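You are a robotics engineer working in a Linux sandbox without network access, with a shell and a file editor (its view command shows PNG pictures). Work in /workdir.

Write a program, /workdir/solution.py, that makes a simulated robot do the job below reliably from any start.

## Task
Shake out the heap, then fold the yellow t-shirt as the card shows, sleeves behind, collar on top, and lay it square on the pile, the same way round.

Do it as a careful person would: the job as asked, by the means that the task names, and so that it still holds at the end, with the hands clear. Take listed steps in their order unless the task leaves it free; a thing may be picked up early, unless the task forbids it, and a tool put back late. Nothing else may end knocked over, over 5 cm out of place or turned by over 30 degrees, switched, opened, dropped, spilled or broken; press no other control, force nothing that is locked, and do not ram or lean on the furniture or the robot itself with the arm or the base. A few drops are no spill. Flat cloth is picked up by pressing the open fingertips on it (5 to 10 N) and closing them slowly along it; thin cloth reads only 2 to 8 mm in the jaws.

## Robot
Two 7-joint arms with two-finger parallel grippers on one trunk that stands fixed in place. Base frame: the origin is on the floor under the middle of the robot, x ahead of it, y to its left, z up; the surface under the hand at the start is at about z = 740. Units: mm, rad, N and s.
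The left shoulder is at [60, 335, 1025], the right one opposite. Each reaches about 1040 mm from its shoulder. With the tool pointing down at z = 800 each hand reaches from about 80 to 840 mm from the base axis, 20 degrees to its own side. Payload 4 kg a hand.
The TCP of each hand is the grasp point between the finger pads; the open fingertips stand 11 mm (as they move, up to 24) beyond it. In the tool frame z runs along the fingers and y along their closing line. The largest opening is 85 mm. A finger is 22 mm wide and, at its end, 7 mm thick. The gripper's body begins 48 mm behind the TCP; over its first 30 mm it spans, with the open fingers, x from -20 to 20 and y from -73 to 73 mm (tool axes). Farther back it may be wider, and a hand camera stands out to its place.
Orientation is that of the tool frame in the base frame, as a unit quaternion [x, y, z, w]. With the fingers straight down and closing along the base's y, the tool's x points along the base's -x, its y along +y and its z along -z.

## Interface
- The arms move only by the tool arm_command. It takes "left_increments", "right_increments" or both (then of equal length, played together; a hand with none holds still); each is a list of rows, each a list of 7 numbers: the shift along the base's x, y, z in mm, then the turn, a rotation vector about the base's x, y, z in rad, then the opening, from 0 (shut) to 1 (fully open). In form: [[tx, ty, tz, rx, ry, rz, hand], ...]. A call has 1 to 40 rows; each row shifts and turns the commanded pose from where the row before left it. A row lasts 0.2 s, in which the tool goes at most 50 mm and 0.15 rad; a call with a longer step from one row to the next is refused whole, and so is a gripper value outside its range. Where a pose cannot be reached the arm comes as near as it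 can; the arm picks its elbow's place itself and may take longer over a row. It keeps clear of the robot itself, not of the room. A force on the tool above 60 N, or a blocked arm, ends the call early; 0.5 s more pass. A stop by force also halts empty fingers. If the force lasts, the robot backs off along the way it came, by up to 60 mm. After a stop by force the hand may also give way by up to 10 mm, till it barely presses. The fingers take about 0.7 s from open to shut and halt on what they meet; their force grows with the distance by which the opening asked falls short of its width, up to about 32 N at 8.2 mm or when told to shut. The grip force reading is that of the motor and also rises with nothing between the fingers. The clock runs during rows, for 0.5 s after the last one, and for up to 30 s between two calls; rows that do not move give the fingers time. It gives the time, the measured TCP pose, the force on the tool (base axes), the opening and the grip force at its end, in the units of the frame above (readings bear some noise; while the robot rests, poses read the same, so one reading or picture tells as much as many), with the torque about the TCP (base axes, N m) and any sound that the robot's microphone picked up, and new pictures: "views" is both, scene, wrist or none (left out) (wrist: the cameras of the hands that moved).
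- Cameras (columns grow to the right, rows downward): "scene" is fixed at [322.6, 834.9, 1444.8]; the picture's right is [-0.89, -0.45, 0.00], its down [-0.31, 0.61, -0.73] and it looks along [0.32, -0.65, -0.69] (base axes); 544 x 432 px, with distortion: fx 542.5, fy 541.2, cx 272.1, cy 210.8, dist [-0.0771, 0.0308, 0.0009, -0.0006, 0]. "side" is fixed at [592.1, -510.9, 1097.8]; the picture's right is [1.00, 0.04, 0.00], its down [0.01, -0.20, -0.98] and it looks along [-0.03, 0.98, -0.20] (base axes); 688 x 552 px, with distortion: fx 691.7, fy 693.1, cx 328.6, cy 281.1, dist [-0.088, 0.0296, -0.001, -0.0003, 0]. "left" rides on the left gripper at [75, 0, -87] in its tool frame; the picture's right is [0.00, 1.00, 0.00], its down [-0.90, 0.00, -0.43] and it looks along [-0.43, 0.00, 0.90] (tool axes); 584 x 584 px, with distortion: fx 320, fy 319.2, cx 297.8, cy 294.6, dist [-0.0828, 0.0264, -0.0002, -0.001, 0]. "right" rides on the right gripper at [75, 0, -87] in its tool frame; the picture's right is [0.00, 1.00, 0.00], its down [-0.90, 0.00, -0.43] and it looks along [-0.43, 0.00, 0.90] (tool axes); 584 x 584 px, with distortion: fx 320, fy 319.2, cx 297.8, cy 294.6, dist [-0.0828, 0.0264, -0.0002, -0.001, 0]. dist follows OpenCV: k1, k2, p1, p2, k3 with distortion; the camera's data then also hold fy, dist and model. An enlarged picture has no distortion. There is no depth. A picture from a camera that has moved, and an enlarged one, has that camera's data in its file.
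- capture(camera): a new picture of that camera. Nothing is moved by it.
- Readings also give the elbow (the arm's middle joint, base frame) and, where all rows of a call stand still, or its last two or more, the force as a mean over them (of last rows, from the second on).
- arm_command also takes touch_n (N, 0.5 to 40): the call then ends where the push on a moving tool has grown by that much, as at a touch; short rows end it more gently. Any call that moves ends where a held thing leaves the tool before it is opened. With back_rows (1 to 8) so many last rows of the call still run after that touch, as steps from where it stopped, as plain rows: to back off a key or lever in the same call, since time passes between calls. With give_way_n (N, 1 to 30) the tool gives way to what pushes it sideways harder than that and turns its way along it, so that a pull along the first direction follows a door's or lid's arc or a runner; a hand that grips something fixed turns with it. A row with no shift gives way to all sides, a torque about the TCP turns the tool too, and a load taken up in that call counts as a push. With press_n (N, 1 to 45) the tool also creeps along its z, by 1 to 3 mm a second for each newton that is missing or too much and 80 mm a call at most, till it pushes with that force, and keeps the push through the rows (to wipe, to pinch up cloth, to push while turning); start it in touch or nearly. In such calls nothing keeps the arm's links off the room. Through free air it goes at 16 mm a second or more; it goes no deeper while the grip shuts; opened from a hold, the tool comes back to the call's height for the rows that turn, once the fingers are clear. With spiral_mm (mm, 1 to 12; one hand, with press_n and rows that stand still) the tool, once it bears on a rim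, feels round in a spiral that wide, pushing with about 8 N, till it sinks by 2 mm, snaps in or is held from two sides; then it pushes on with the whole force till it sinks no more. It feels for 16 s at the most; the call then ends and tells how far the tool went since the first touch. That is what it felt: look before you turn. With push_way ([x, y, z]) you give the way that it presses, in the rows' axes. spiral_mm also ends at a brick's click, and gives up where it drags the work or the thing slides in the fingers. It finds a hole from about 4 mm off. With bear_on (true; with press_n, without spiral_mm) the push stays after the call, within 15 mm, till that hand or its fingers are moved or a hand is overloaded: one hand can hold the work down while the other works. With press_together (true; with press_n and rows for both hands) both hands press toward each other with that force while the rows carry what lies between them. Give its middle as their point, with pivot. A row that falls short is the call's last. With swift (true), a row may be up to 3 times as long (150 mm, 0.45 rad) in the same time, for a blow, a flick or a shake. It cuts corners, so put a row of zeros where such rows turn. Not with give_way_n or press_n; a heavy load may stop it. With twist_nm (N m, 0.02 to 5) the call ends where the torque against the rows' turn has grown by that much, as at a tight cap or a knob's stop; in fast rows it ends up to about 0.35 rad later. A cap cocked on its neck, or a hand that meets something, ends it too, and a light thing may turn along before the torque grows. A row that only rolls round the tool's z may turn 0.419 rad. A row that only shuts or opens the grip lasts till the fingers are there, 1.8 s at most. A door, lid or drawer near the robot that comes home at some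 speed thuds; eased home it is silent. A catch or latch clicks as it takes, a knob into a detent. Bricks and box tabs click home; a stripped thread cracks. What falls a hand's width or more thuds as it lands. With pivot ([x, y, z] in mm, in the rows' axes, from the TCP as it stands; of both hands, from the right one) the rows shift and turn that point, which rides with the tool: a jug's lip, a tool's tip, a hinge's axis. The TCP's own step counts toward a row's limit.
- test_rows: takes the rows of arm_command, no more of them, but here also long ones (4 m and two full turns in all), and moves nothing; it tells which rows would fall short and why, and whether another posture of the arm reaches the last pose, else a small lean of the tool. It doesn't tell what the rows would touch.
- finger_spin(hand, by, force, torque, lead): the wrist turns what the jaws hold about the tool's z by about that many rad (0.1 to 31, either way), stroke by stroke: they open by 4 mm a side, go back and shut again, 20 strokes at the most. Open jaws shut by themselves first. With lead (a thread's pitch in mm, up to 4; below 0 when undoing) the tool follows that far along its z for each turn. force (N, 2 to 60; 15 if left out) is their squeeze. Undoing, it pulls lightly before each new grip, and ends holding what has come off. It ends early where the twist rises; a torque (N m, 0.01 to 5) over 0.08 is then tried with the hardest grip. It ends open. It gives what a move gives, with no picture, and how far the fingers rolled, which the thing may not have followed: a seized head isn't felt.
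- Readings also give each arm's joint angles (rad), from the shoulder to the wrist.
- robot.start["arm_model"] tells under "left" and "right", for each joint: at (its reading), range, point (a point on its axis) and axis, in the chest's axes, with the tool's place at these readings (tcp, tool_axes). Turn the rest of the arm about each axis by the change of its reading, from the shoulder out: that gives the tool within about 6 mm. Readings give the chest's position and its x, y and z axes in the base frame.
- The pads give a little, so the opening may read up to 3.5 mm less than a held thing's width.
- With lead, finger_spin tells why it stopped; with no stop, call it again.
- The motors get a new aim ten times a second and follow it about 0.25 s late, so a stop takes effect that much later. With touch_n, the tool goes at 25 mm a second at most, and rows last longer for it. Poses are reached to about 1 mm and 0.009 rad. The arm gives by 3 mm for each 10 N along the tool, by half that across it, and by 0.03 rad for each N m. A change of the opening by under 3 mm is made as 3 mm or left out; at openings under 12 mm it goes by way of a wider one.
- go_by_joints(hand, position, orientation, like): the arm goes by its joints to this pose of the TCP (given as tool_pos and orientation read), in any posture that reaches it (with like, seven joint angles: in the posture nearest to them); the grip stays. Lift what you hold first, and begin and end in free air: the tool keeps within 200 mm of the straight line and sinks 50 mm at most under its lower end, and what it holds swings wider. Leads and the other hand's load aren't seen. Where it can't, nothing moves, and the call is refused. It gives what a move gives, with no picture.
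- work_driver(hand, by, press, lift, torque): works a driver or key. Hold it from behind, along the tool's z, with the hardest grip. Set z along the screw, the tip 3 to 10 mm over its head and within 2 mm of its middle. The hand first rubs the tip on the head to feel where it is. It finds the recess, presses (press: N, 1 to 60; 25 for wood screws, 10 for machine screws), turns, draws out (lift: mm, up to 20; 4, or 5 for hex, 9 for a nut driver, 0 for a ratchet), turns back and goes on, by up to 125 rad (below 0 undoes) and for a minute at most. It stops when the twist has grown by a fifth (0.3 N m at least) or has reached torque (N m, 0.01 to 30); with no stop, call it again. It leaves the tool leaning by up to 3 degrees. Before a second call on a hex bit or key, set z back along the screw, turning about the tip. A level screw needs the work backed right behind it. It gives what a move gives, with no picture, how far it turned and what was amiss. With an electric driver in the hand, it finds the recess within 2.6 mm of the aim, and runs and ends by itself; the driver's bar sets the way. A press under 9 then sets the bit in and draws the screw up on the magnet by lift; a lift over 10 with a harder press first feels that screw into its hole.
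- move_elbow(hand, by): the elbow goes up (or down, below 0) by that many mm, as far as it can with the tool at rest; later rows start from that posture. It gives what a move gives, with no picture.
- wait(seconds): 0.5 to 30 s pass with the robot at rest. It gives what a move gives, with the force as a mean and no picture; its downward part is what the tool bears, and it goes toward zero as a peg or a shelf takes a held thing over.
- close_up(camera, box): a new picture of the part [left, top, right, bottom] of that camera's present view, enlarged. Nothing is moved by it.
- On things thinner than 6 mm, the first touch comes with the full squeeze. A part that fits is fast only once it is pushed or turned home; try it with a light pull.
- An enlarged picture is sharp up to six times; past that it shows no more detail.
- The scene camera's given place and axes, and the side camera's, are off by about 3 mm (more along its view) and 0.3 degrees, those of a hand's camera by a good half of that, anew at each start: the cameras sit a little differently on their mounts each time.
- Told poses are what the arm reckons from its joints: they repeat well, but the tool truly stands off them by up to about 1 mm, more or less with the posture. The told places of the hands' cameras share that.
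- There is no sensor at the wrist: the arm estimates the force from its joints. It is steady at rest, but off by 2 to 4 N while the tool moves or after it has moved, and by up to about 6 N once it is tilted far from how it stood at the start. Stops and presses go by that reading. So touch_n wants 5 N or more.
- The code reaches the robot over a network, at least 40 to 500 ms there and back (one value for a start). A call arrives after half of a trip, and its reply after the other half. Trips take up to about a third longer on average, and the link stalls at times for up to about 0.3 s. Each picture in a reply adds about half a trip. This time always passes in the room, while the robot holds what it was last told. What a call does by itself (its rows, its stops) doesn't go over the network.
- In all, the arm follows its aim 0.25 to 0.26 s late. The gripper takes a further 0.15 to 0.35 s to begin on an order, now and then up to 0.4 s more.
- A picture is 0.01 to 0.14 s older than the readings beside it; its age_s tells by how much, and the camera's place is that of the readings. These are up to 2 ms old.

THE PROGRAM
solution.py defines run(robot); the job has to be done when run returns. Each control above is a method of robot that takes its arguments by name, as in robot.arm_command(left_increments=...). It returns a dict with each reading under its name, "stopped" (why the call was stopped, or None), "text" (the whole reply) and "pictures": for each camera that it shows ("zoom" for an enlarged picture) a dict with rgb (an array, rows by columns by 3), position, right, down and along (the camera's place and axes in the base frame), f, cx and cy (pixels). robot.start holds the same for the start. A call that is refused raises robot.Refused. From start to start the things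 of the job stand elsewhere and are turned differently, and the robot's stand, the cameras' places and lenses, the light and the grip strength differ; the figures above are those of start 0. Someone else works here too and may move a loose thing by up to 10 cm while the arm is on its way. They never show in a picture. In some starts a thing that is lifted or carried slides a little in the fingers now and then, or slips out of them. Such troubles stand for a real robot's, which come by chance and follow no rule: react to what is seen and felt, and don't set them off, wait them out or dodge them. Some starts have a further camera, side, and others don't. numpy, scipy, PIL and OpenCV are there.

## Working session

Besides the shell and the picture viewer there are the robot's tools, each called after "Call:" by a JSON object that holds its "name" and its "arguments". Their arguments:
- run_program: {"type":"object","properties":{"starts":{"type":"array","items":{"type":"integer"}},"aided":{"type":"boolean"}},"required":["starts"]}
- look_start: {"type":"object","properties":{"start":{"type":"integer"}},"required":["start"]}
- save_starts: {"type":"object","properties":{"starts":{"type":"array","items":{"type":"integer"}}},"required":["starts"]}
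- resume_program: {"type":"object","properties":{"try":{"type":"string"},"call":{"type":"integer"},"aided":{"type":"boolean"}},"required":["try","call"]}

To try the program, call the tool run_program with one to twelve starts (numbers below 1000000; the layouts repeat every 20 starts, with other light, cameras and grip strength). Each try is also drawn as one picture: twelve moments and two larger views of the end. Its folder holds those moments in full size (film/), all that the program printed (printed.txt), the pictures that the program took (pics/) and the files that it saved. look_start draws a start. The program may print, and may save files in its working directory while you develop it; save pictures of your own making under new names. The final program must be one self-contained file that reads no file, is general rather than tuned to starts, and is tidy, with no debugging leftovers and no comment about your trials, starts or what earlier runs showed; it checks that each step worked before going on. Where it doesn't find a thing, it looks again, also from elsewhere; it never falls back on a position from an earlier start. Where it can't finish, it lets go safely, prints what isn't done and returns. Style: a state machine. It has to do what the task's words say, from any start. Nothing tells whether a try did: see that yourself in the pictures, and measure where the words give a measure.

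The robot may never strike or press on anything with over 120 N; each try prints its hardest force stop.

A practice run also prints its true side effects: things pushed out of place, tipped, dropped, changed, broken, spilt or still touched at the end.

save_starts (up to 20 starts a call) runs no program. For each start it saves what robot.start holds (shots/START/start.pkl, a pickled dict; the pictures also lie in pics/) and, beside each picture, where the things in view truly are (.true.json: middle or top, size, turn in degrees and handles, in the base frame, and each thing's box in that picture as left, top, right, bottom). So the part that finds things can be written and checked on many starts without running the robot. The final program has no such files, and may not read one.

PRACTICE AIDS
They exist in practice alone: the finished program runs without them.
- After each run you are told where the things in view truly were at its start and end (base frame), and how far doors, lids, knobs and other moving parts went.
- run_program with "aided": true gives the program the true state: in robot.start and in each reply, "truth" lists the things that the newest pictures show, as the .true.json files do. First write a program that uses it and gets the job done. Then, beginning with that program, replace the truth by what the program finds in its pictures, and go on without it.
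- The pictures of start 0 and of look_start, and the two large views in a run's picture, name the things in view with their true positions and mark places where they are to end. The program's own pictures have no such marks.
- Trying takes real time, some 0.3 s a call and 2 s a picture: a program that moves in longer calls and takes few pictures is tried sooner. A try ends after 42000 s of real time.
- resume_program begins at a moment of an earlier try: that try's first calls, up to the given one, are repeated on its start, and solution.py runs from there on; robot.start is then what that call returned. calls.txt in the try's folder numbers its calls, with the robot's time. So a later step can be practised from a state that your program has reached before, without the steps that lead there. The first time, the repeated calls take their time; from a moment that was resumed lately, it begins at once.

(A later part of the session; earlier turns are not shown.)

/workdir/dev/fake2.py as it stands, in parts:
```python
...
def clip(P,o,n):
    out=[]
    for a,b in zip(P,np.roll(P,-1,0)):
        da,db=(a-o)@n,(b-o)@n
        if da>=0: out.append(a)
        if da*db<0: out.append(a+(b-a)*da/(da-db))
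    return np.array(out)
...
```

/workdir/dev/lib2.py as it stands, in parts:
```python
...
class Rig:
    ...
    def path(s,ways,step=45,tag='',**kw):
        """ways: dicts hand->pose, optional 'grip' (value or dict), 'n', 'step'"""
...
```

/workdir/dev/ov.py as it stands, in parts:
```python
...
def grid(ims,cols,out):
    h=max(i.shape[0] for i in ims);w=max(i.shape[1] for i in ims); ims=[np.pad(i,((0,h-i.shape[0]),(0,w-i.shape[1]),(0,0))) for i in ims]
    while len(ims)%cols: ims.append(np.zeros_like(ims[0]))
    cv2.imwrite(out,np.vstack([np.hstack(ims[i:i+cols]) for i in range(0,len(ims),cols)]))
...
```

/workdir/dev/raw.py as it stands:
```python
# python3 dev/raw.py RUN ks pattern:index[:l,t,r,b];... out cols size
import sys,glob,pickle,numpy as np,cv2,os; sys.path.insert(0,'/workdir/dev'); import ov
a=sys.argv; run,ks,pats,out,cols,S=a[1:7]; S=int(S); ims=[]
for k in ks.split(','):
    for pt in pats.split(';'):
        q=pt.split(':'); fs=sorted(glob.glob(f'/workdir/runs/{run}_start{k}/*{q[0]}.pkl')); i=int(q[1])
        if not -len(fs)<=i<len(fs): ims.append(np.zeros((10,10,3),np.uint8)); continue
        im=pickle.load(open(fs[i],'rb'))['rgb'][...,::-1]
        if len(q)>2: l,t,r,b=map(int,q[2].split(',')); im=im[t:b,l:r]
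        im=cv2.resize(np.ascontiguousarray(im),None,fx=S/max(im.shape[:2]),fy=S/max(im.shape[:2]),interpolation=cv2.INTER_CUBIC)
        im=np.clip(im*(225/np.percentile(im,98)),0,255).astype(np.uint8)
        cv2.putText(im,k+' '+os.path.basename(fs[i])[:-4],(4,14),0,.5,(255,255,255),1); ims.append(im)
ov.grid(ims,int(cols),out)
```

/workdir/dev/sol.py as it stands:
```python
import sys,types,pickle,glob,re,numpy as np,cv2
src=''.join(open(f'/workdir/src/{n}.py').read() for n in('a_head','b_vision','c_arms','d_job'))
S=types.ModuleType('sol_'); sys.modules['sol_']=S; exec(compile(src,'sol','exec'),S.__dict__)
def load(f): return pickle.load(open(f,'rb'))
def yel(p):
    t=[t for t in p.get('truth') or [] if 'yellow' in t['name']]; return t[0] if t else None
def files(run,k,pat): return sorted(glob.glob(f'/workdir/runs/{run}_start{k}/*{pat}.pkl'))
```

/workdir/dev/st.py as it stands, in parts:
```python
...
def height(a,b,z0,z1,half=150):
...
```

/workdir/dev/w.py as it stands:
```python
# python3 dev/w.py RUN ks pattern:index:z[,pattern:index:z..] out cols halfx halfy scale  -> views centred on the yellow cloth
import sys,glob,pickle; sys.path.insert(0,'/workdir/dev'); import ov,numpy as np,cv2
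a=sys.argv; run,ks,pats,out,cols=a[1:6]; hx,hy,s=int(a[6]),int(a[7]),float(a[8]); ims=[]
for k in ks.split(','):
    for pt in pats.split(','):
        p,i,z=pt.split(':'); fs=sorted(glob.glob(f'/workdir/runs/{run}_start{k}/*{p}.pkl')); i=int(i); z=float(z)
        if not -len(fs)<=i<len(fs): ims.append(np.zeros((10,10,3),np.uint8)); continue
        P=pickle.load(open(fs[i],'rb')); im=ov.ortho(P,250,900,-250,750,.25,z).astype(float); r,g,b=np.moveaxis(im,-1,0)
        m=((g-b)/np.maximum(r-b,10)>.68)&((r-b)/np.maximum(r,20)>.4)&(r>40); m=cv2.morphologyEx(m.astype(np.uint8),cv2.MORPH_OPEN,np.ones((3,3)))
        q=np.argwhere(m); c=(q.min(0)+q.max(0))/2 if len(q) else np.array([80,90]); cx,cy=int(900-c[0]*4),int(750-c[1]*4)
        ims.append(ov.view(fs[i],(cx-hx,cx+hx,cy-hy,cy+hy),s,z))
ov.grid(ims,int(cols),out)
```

View /workdir/out/a.png

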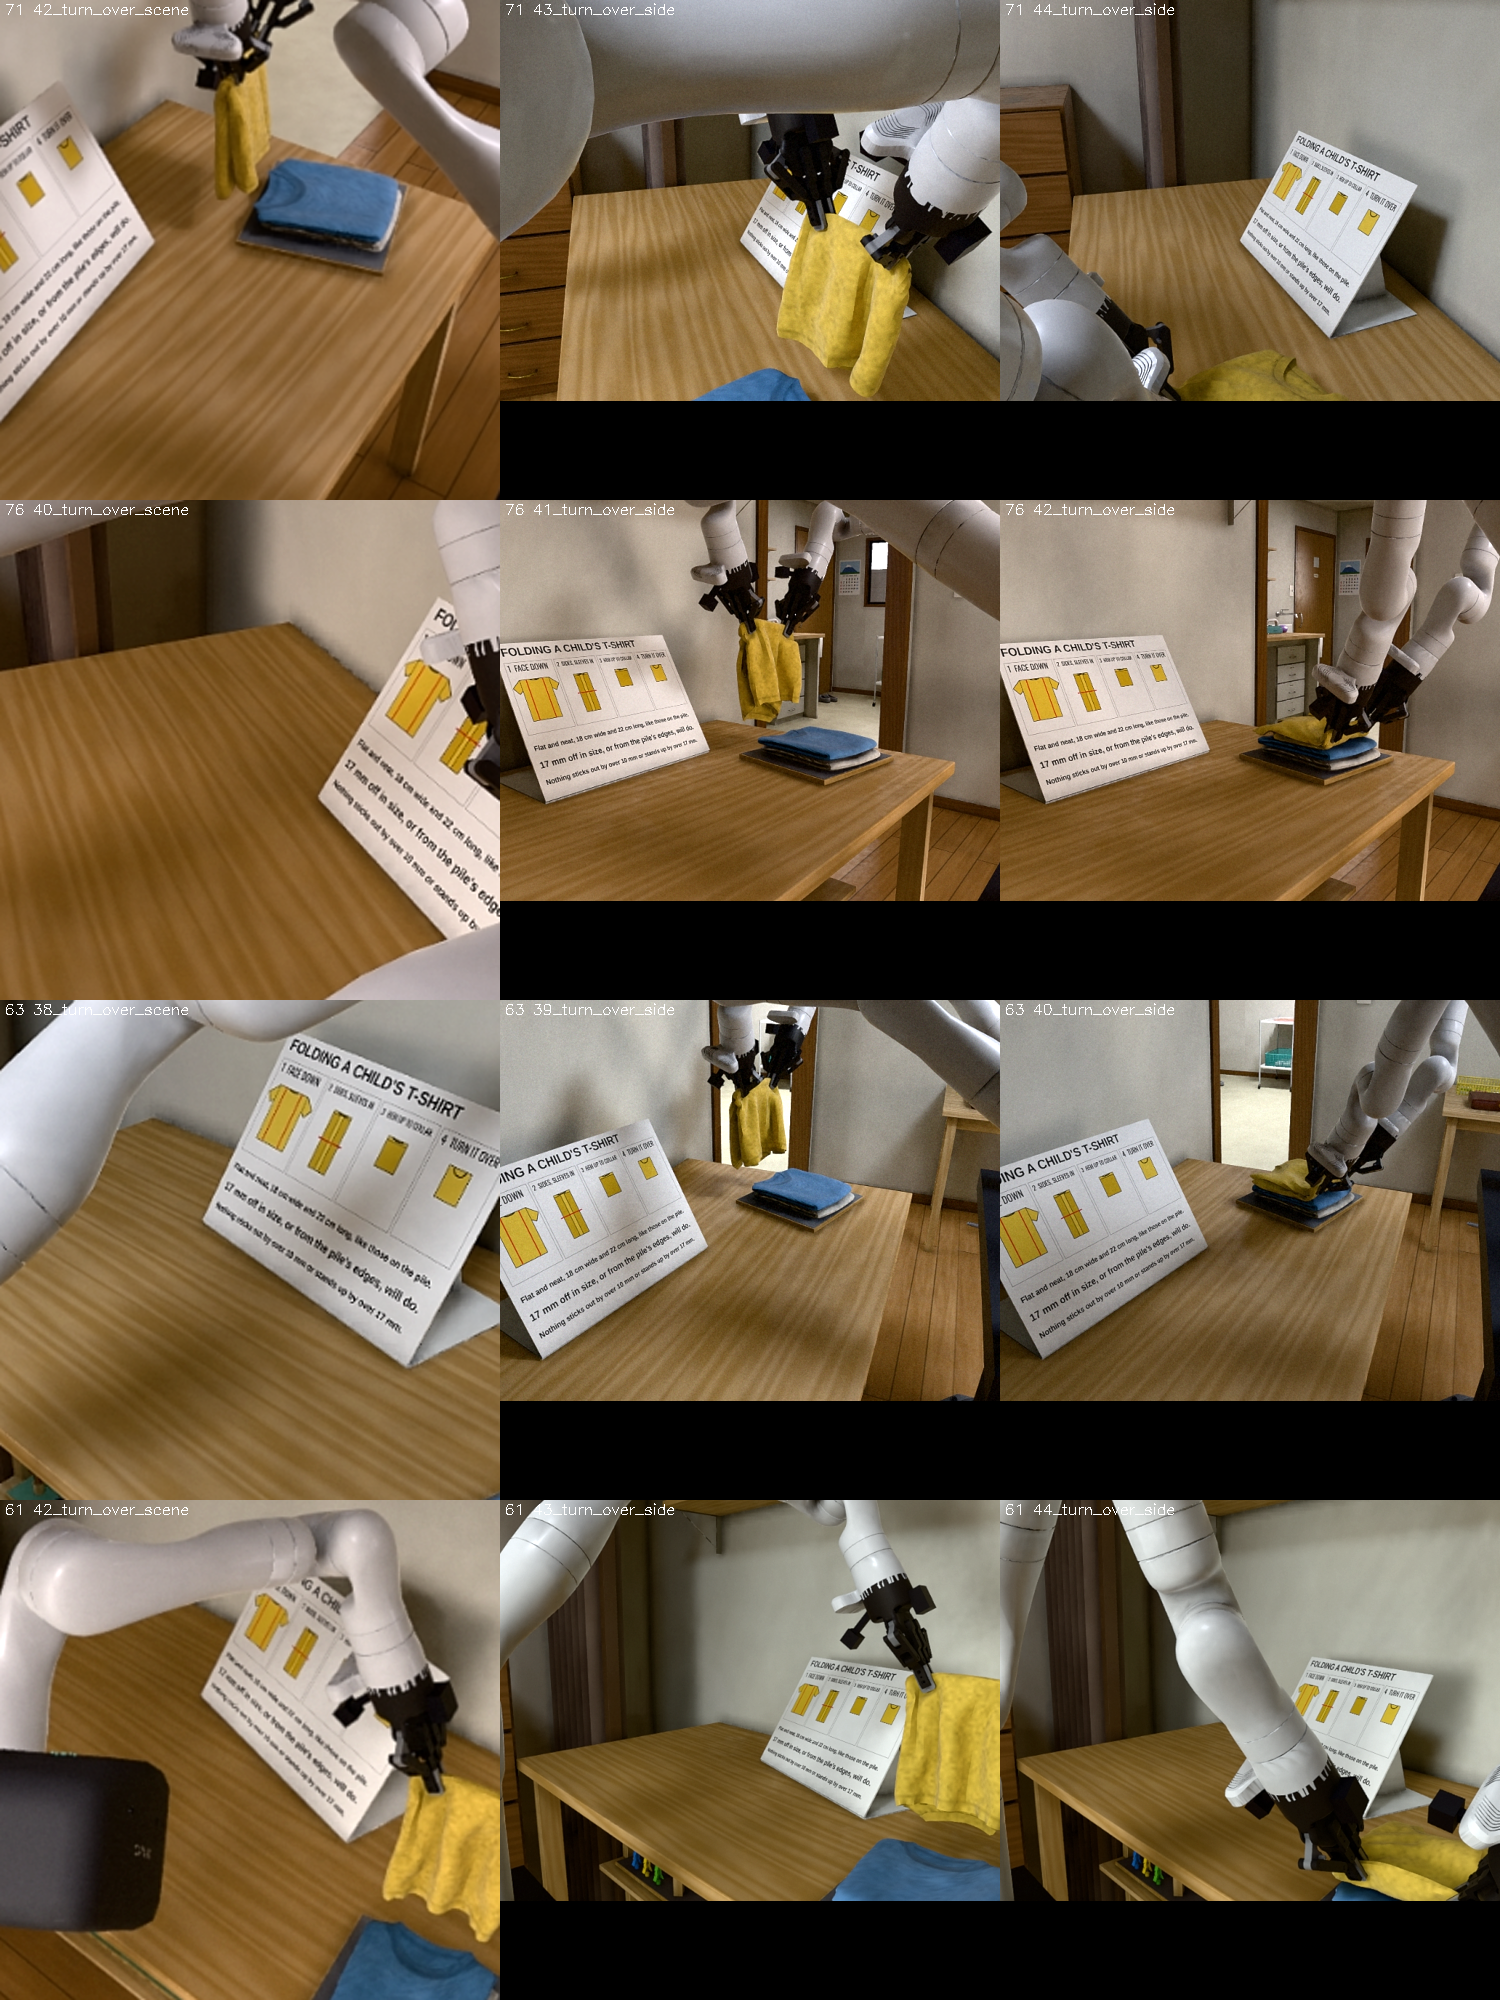

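View /workdir/out/b.png

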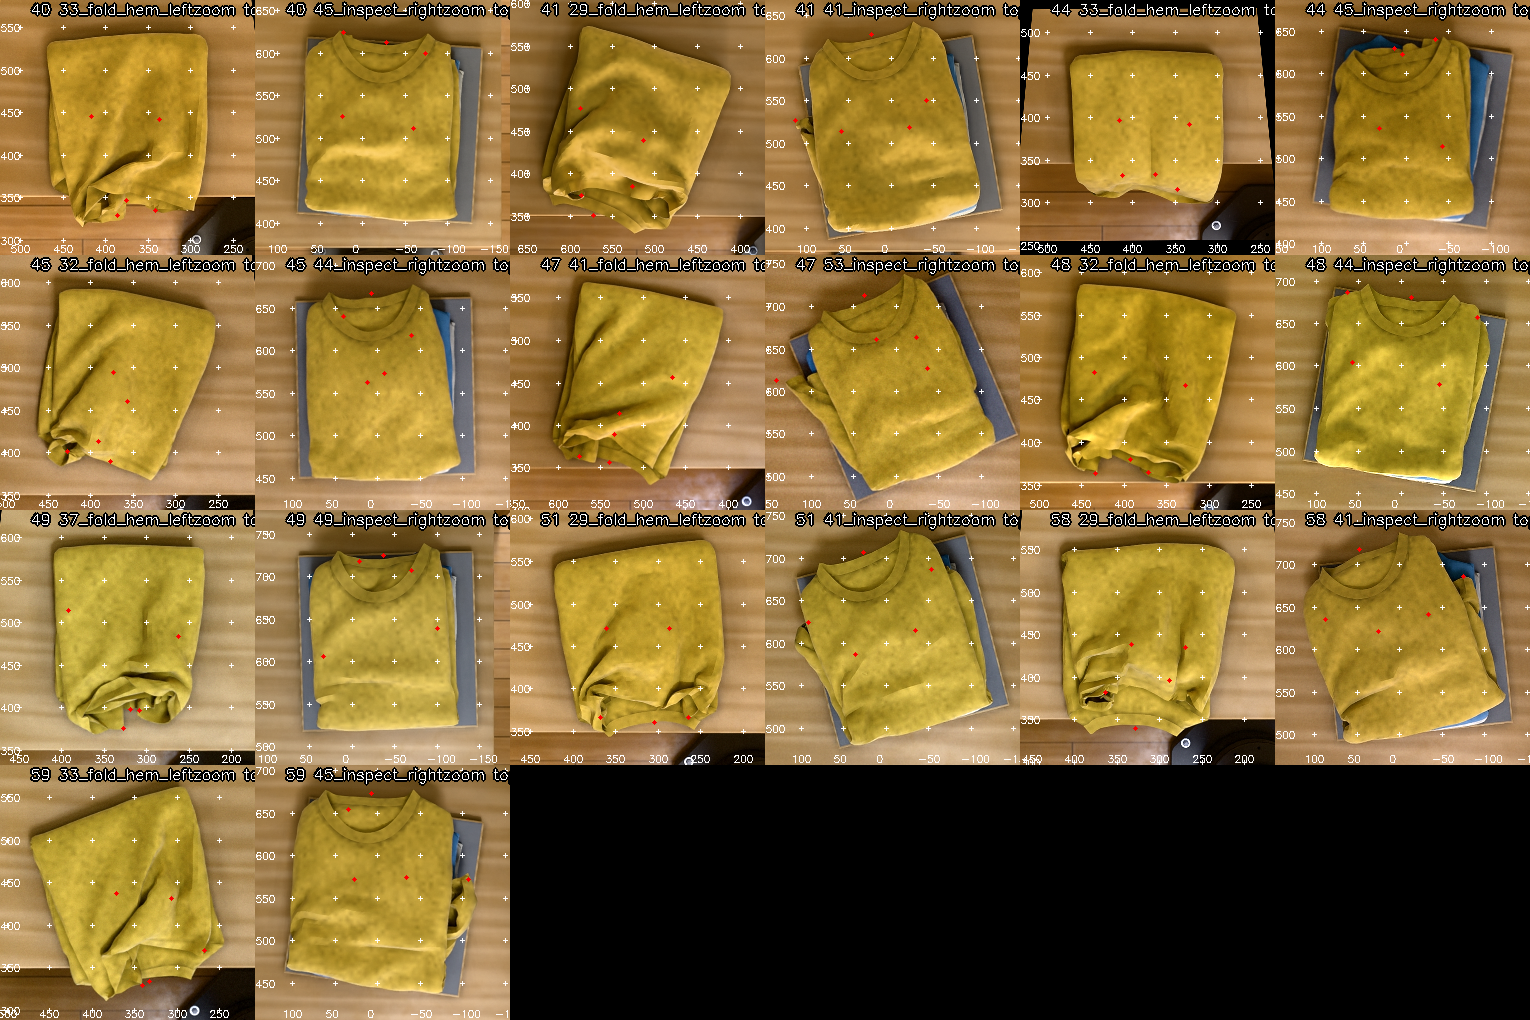

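```bash
cd /workdir && for k in 41 47 51 58 59 40; do echo == $k; grep "truth" runs/012_start$k/log.txt | grep -E "fold_corner|fold_hem|inspect" | sed -E "s/'corners'.*'top_z'/top/" | cut -c1-200 | head -5; done; python3 dev/raw.py 012 41,47,59,51 "turn_over_left:0;turn_over_side:0;turn_over_left:1;inspect_rightzoom:0" out/a.png 4 420
```

```text
== 41
     truth 24_fold_corner_leftzoom {top: 788.0, 'own_corners': [[761, 490, 744], [727, 448, 747], [465, 590, 747], [429, 514, 755]], 'lies_open': 0.5, 'neck': [339, 572, 741]}
     truth 29_fold_hem_leftzoom {top: 789.0, 'own_corners': [[375, 587, 757], [385, 527, 753], [477, 588, 747], [439, 513, 755]], 'lies_open': 0.26, 'neck': [351, 572, 742]}
     truth 41_inspect_rightzoom {top: 843.0, 'own_corners': [[527, 113, 787], [550, -41, 804], [514, 58, 812], [519, -22, 820]], 'lies_open': 0.28, 'neck': [628, 23, 785]}
     truth 43_inspect_rightzoom {top: 843.0, 'own_corners': [[527, 113, 787], [550, -41, 804], [514, 58, 812], [519, -22, 820]], 'lies_open': 0.28, 'neck': [628, 23, 785]}
     truth 47_inspect_rightzoom {top: 838.0, 'own_corners': [[513, 114, 789], [543, -43, 806], [497, 53, 812], [511, -24, 819]], 'lies_open': 0.29, 'neck': [617, 25, 797]}
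== 47
     truth 33_fold_corner_leftzoom {top: 774.0, 'own_corners': [[784, 503, 750], [740, 444, 755], [410, 529, 761], [455, 459, 760]], 'lies_open': 0.47, 'neck': [351, 545, 742]}
     truth 36_fold_corner_leftzoom {top: 774.0, 'own_corners': [[763, 444, 748], [733, 428, 765], [411, 529, 761], [456, 460, 760]], 'lies_open': 0.45, 'neck': [351, 545, 742]}
     truth 41_fold_hem_leftzoom {top: 790.0, 'own_corners': [[363, 575, 766], [389, 534, 750], [414, 528, 758], [456, 466, 757]], 'lies_open': 0.23, 'neck': [357, 540, 742]}
     truth 53_inspect_rightzoom {top: 837.0, 'own_corners': [[613, 141, 787], [664, -24, 813], [661, 23, 807], [627, -36, 816]], 'lies_open': 0.28, 'neck': [713, 38, 796]}
     truth 55_inspect_rightzoom {top: 837.0, 'own_corners': [[613, 141, 787], [664, -24, 813], [661, 23, 807], [627, -36, 816]], 'lies_open': 0.28, 'neck': [713, 38, 796]}
== 51
     truth 24_fold_corner_leftzoom {top: 777.0, 'own_corners': [[755, 428, 750], [762, 340, 763], [467, 356, 750], [469, 278, 761]], 'lies_open': 0.5, 'neck': [355, 300, 742]}
     truth 29_fold_hem_leftzoom {top: 787.0, 'own_corners': [[367, 368, 769], [367, 265, 752], [471, 361, 748], [471, 287, 760]], 'lies_open': 0.26, 'neck': [360, 304, 742]}
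     truth 41_inspect_rightzoom {top: 836.0, 'own_corners': [[624, 91, 782], [687, -53, 808], [587, 36, 819], [615, -35, 809]], 'lies_open': 0.3, 'neck': [706, 27, 797]}
     truth 43_inspect_rightzoom {top: 836.0, 'own_corners': [[624, 91, 782], [687, -53, 808], [587, 36, 819], [615, -35, 809]], 'lies_open': 0.3, 'neck': [706, 27, 797]}
     truth 47_inspect_rightzoom {top: 832.0, 'own_corners': [[624, 90, 783], [671, -68, 811], [582, 32, 817], [604, -42, 807]], 'lies_open': 0.3, 'neck': [695, 7, 797]}
== 58
     truth 24_fold_corner_leftzoom {top: 774.0, 'own_corners': [[764, 443, 751], [760, 359, 747], [456, 336, 751], [464, 273, 755]], 'lies_open': 0.5, 'neck': [359, 317, 742]}
     truth 29_fold_hem_leftzoom {top: 795.0, 'own_corners': [[382, 364, 767], [396, 289, 755], [438, 333, 748], [435, 270, 750]], 'lies_open': 0.28, 'neck': [340, 329, 742]}
     truth 41_inspect_rightzoom {top: 840.0, 'own_corners': [[636, 87, 789], [686, -75, 804], [622, 25, 816], [642, -34, 808]], 'lies_open': 0.3, 'neck': [718, 47, 792]}
     truth 43_inspect_rightzoom {top: 840.0, 'own_corners': [[636, 87, 789], [686, -75, 804], [622, 25, 816], [642, -34, 808]], 'lies_open': 0.3, 'neck': [718, 47, 792]}
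     truth 47_inspect_rightzoom {top: 834.0, 'own_corners': [[637, 87, 790], [670, -88, 810], [616, 14, 815], [633, -40, 809]], 'lies_open': 0.3, 'neck': [705, 17, 797]}
== 59
     truth 25_fold_corner_leftzoom {top: 778.0, 'own_corners': [[664, 571, 747], [735, 391, 760], [441, 367, 748], [446, 301, 771]], 'lies_open': 0.57, 'neck': [335, 328, 735]}
     truth 28_fold_corner_leftzoom {top: 778.0, 'own_corners': [[721, 468, 763], [736, 384, 760], [442, 367, 748], [446, 302, 772]], 'lies_open': 0.54, 'neck': [335, 329, 736]}
     truth 33_fold_hem_leftzoom {top: 785.0, 'own_corners': [[329, 341, 750], [370, 268, 753], [438, 372, 747], [432, 307, 763]], 'lies_open': 0.27, 'neck': [334, 333, 734]}
     truth 45_inspect_rightzoom {top: 835.0, 'own_corners': [[654, 35, 803], [572, -107, 807], [572, 27, 809], [574, -34, 809]], 'lies_open': 0.3, 'neck': [673, 7, 792]}
     truth 47_inspect_rightzoom {top: 835.0, 'own_corners': [[654, 35, 803], [572, -107, 807], [572, 27, 809], [574, -34, 809]], 'lies_open': 0.3, 'neck': [673, 7, 792]}
== 40
     truth 25_fold_corner_leftzoom {top: 776.0, 'own_corners': [[695, 546, 742], [726, 360, 754], [431, 405, 763], [445, 325, 765]], 'lies_open': 0.53, 'neck': [334, 359, 742]}
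     truth 28_fold_corner_leftzoom {top: 775.0, 'own_corners': [[744, 401, 750], [730, 345, 754], [439, 408, 763], [453, 328, 763]], 'lies_open': 0.49, 'neck': [339, 364, 743]}
     truth 33_fold_hem_leftzoom {top: 779.0, 'own_corners': [[329, 386, 721], [335, 342, 739], [445, 417, 760], [442, 337, 759]], 'lies_open': 0.26, 'neck': [347, 376, 743]}
     truth 45_inspect_rightzoom {top: 833.0, 'own_corners': [[624, 23, 800], [600, -74, 804], [525, 24, 808], [512, -60, 809]], 'lies_open': 0.26, 'neck': [613, -28, 797]}
     truth 47_inspect_rightzoom {top: 833.0, 'own_corners': [[624, 23, 800], [600, -74, 804], [525, 24, 808], [512, -60, 809]], 'lies_open': 0.26, 'neck': [613, -28, 797]}
```

View /workdir/out/a.png

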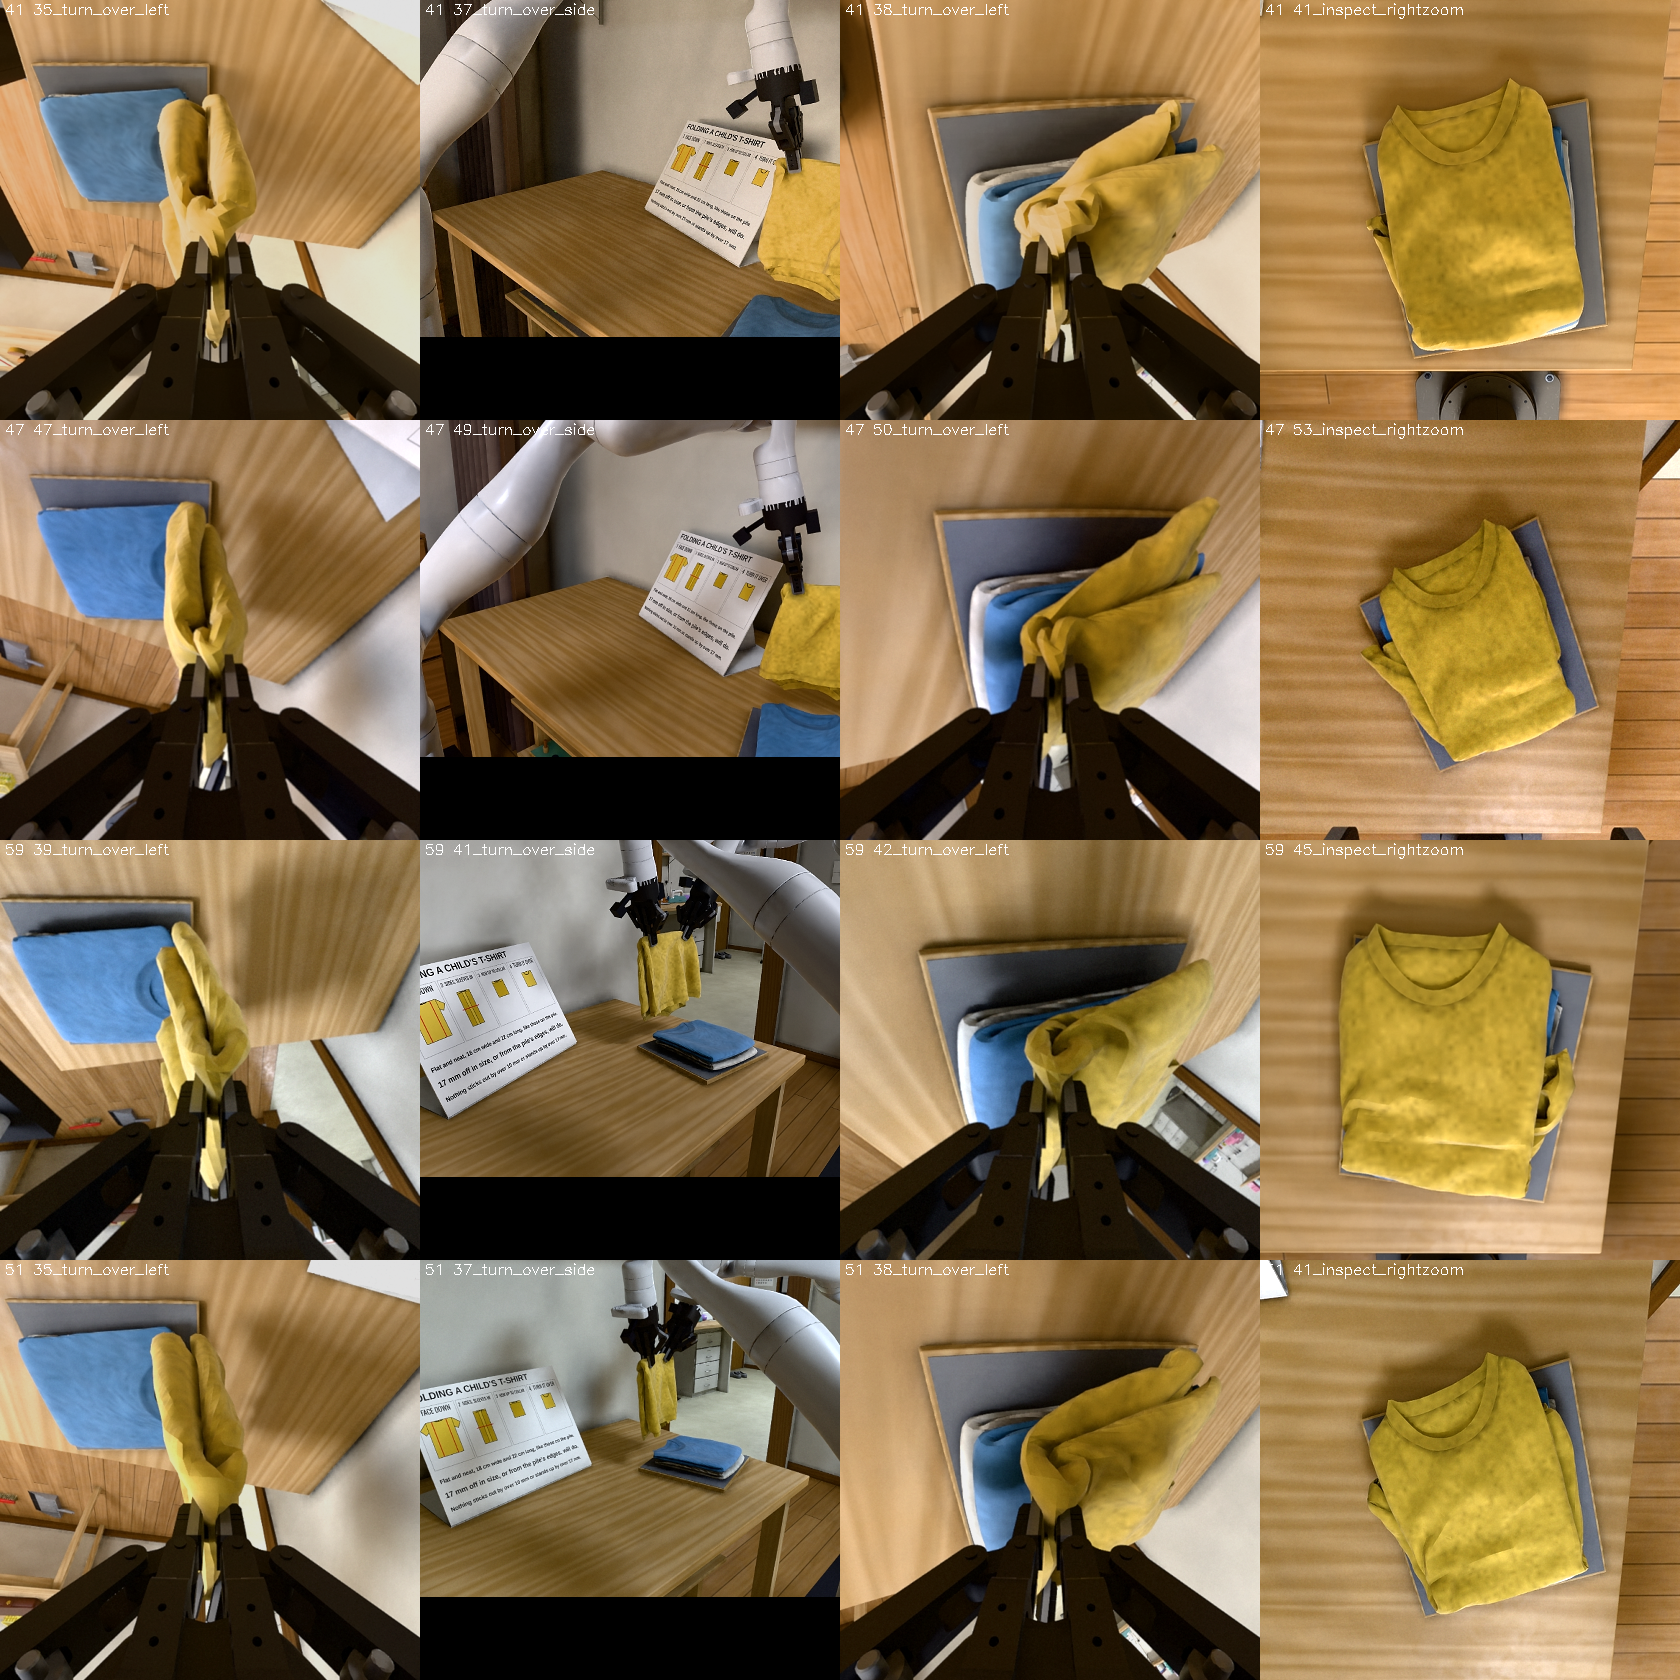

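```bash
cd /workdir && python3 dev/w.py 013 61,66,70,71,73,76,77,79 "assess_leftzoom:1:742,assess_leftzoom:2:742,assess_leftzoom:3:742" out/a.png 6 270 270 0.6; python3 dev/w.py 013 63,64,74,75 "assess_leftzoom:1:742,assess_leftzoom:2:742" out/b.png 4 270 270 0.7
```

```text
(no output)
```

View /workdir/out/a.png

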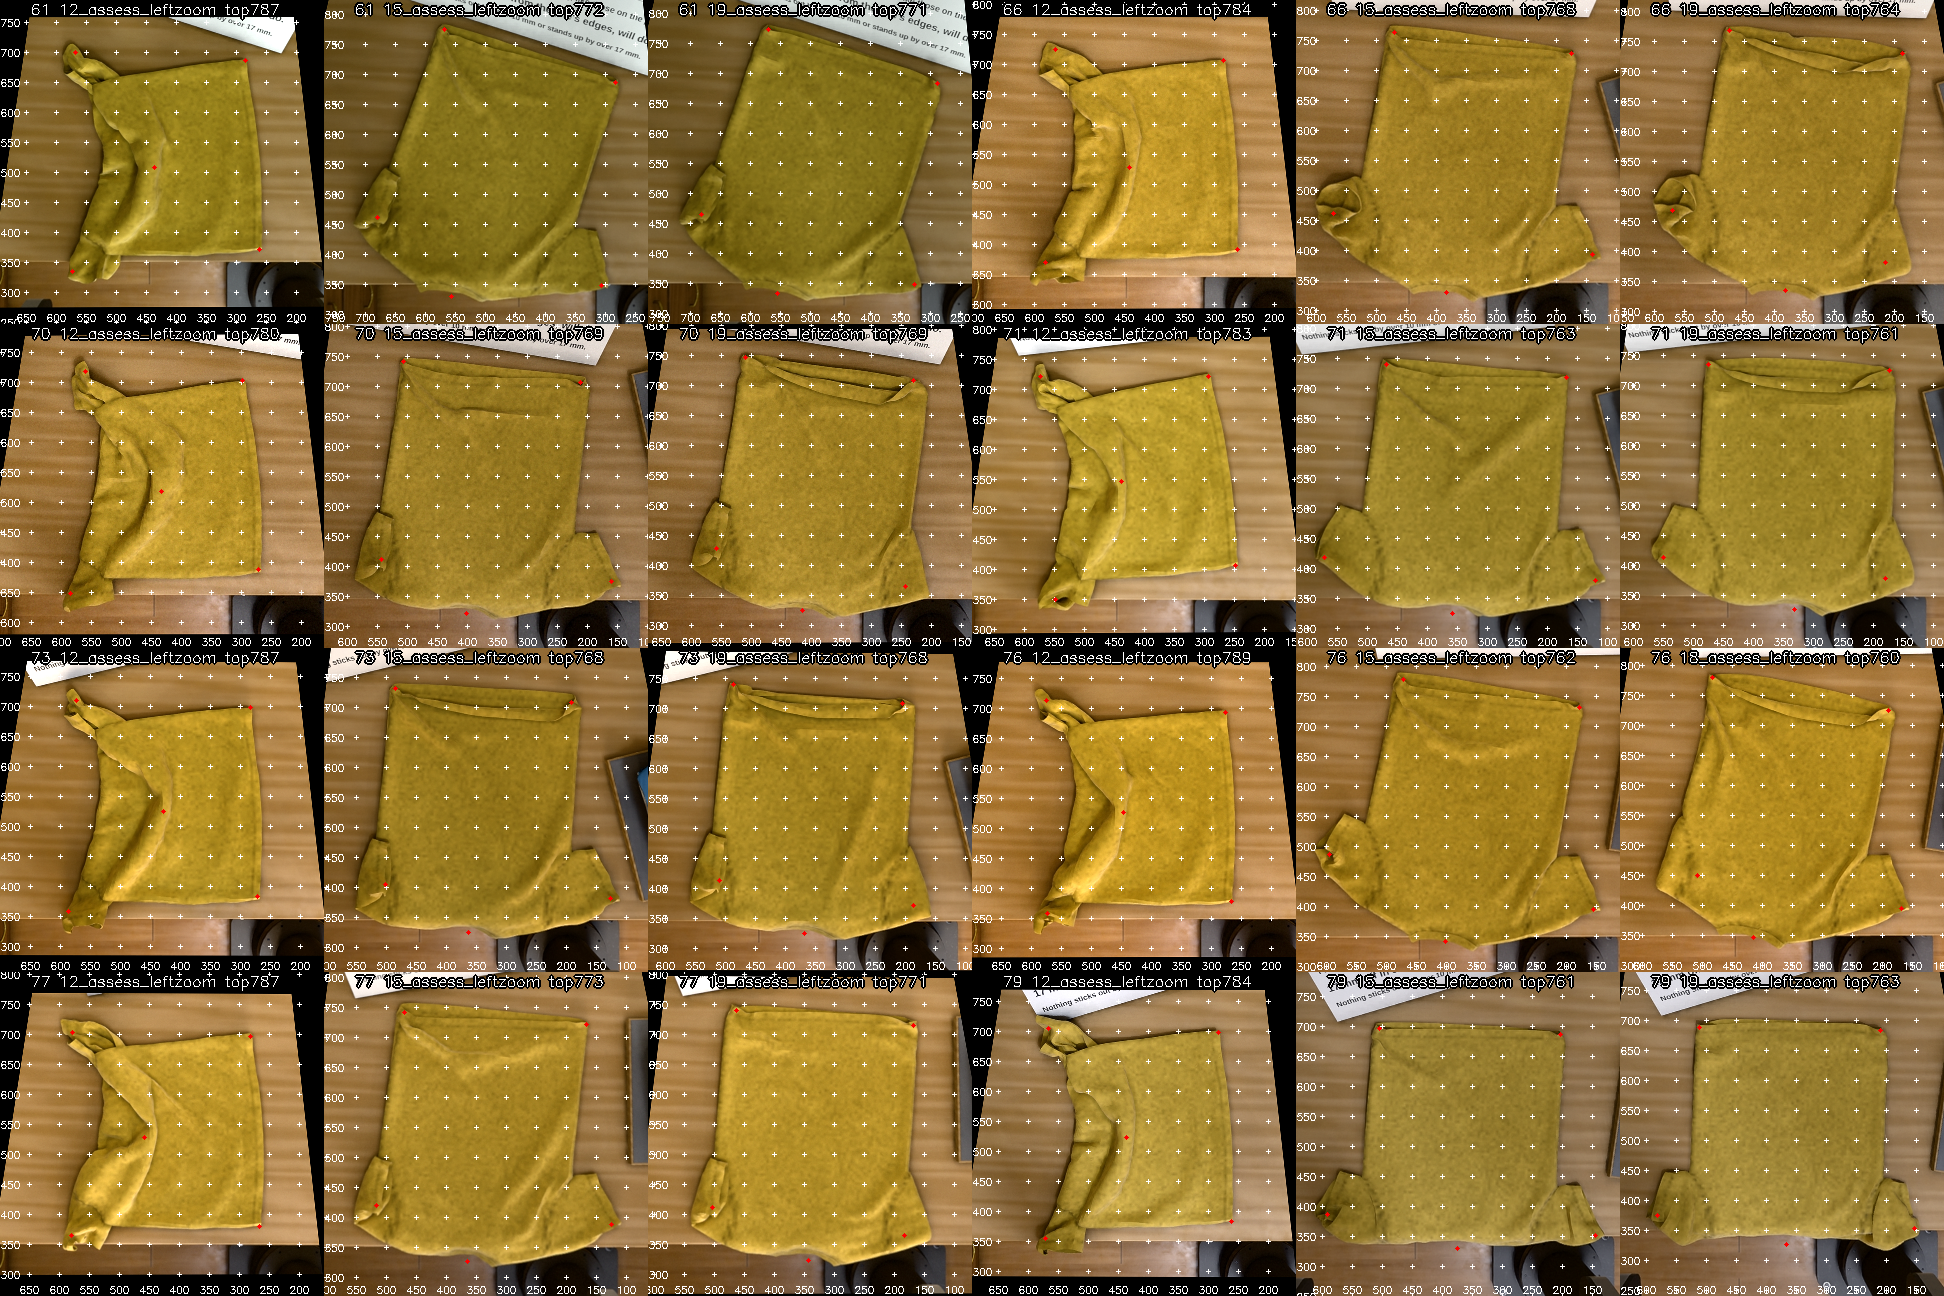

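View /workdir/out/b.png

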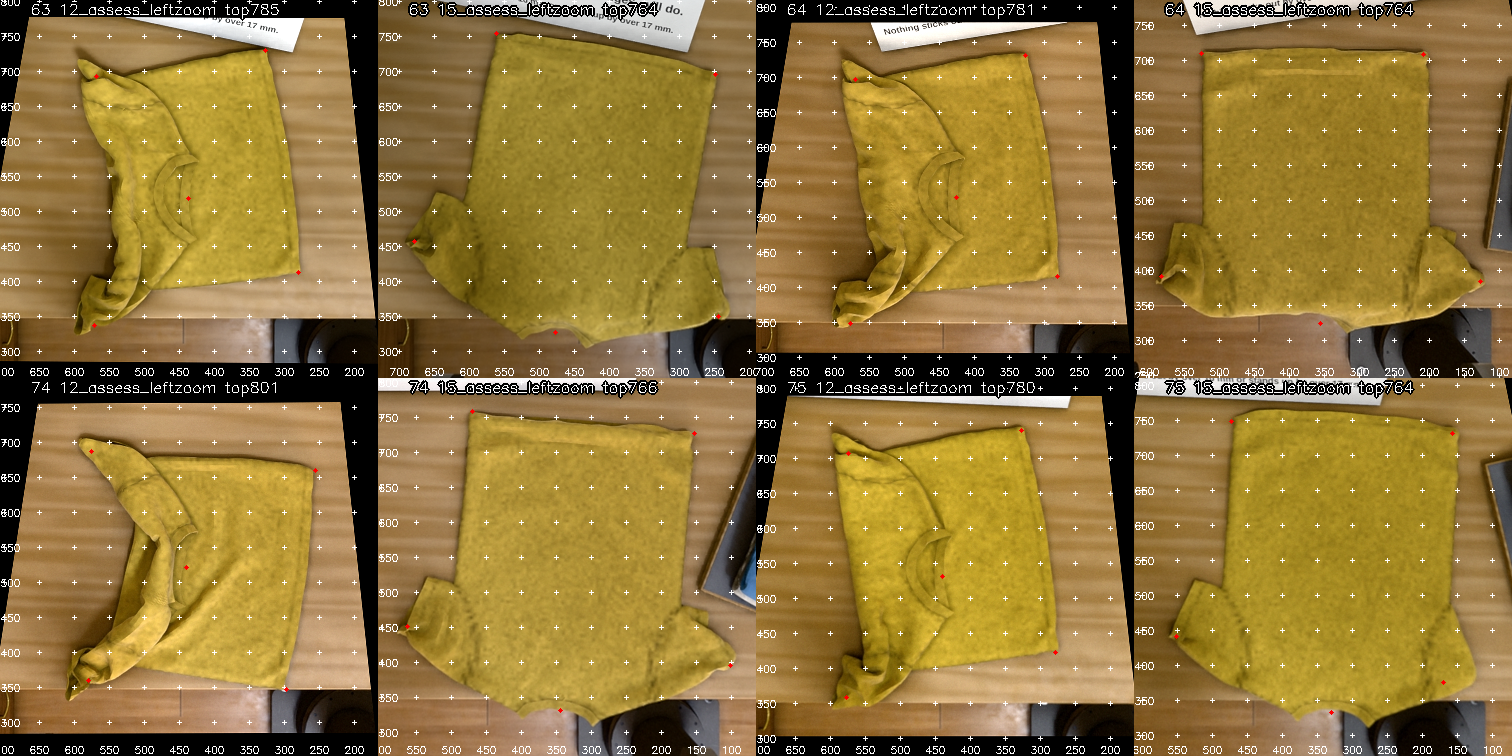

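```bash
cd /workdir && cat dev/st.py
```

```text
# python3 dev/st.py RUN ks pattern z0 z1 out : plane-sweep height maps from the last two pictures of that pattern
import sys; sys.path.insert(0,'/workdir/dev')
from sol import *
import ov
from scipy import ndimage as ni
def height(a,b,z0,z1,half=150):
    zm=(z0+z1)/2; c=S.Plan(a,zm).shirt(); cx,cy=c.middle.round().astype(int); box=(cx-half,cx+half,cy-half,cy+half)
    zs=np.arange(z0,z1,2.); sc=[]; ims=[]
    for z in zs:
        A,B=(ov.ortho(p,*box,1.0,z).astype(np.float32) for p in(a,b)); ims.append(A)
        A,B=(np.log(I[...,:2].sum(-1)+8) for I in(A,B)); A,B=(ni.gaussian_filter(I,.8)-ni.gaussian_filter(I,4) for I in(A,B))
        g=lambda I:ni.gaussian_filter(I,5)
        sc.append(g(A*B)/np.sqrt(g(A*A)*g(B*B)+1e-12))
    sc=np.array(sc); i=sc.argmax(0); H=ni.median_filter(zs[i],9); im=np.take_along_axis(np.array(ims),((H-z0)/2).astype(int)[None,...,None],0)[0]
    r,g,b=np.moveaxis(cv2.GaussianBlur(ims[len(zs)//2],(0,0),1.3),-1,0)
    m=c.mask[cx+half-150:cx-half-150:-1,cy+half+350:cy-half+350:-1]>0
    return H,m,ims[len(zs)//2]
if __name__=='__main__':
    run,ks,pat,z0,z1,out=sys.argv[1:7]; z0,z1=float(z0),float(z1); T=[];Bm=[]
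    for k in ks.split(','):
        fs=files(run,k,pat)
        if len(fs)<2: continue
        H,m,im=height(load(fs[-2]),load(fs[-1]),z0,z1); mi=ni.binary_erosion(m,iterations=14)
        p=np.percentile(H[mi],[3,25,50,75,99]); print(k,p)
        C=cv2.applyColorMap(((H-z0)/(z1-z0)*255).astype(np.uint8),cv2.COLORMAP_TURBO); C[~m]=0; cv2.putText(C,k,(4,16),0,.6,(255,255,255),1)
        T.append(np.clip(im[...,::-1]*215/np.percentile(im,98),0,255).astype(np.uint8)); Bm.append(C)
    n=min(len(T),6); rows=[]
    for i in range(0,len(T),n): pad=[T[0]*0]*(n-len(T[i:i+n])); rows+=T[i:i+n]+pad+Bm[i:i+n]+pad
    ov.grid([cv2.resize(r,None,fx=.85,fy=.85) for r in rows],n,out)
```

```bash
cd /workdir && cat dev/sol.py; python3 - <<'E'
import sys; sys.path.insert(0,'/workdir/dev')
from st import *
T=[];Bm=[]
for run,k in (('013',61),('013',63),('013',76),('013',71),('012',40),('012',44),('012',45),('012',48),('012',49),('012',59)):
    fs=files(run,k,'inspect_rightzoom')
    z0,z1=790.,850.
    H,m,im=height(load(fs[0]),load(fs[1]),z0,z1); mi=ni.binary_erosion(m,iterations=14)
    print(k,np.percentile(H[mi],[3,25,50,75,99]),[t['top_z'] for t in load(fs[0])['truth'] if 'yellow' in t['name']])
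    C=cv2.applyColorMap(((H-z0)/(z1-z0)*255).astype(np.uint8),cv2.COLORMAP_TURBO); C[~m]=0; cv2.putText(C,str(k),(4,16),0,.6,(255,255,255),1)
    T.append(np.clip(im[...,::-1]*215/np.percentile(im,98),0,255).astype(np.uint8)); Bm.append(C)
ov.grid(T[:5]+Bm[:5]+T[5:]+Bm[5:],5,'out/a.png')
E
```

```text
import sys,types,pickle,glob,re,numpy as np,cv2
src=''.join(open(f'/workdir/src/{n}.py').read() for n in('a_head','b_vision','c_arms','d_job'))
S=types.ModuleType('sol_'); sys.modules['sol_']=S; exec(compile(src,'sol','exec'),S.__dict__)
def load(f): return pickle.load(open(f,'rb'))
def yel(p):
    t=[t for t in p.get('truth') or [] if 'yellow' in t['name']]; return t[0] if t else None
def files(run,k,pat): return sorted(glob.glob(f'/workdir/runs/{run}_start{k}/*{pat}.pkl'))
61 [814. 818. 824. 826. 842.] [846.0]
63 [808. 816. 820. 824. 830.] [833.0]
76 [812. 820. 824. 828. 834.] [836.0]
71 [806. 816. 820. 824. 832.] [837.0]
40 [814. 820. 824. 826. 834.] [833.0]
44 [812. 816. 820. 826. 832.] [840.0]
45 [814. 826. 830. 836. 844.] [843.0]
48 [812. 816. 820. 824. 830.] [836.0]
49 [816. 820. 822. 824. 830.] [832.0]
59 [808. 820. 824. 828. 834.] [835.0]
```

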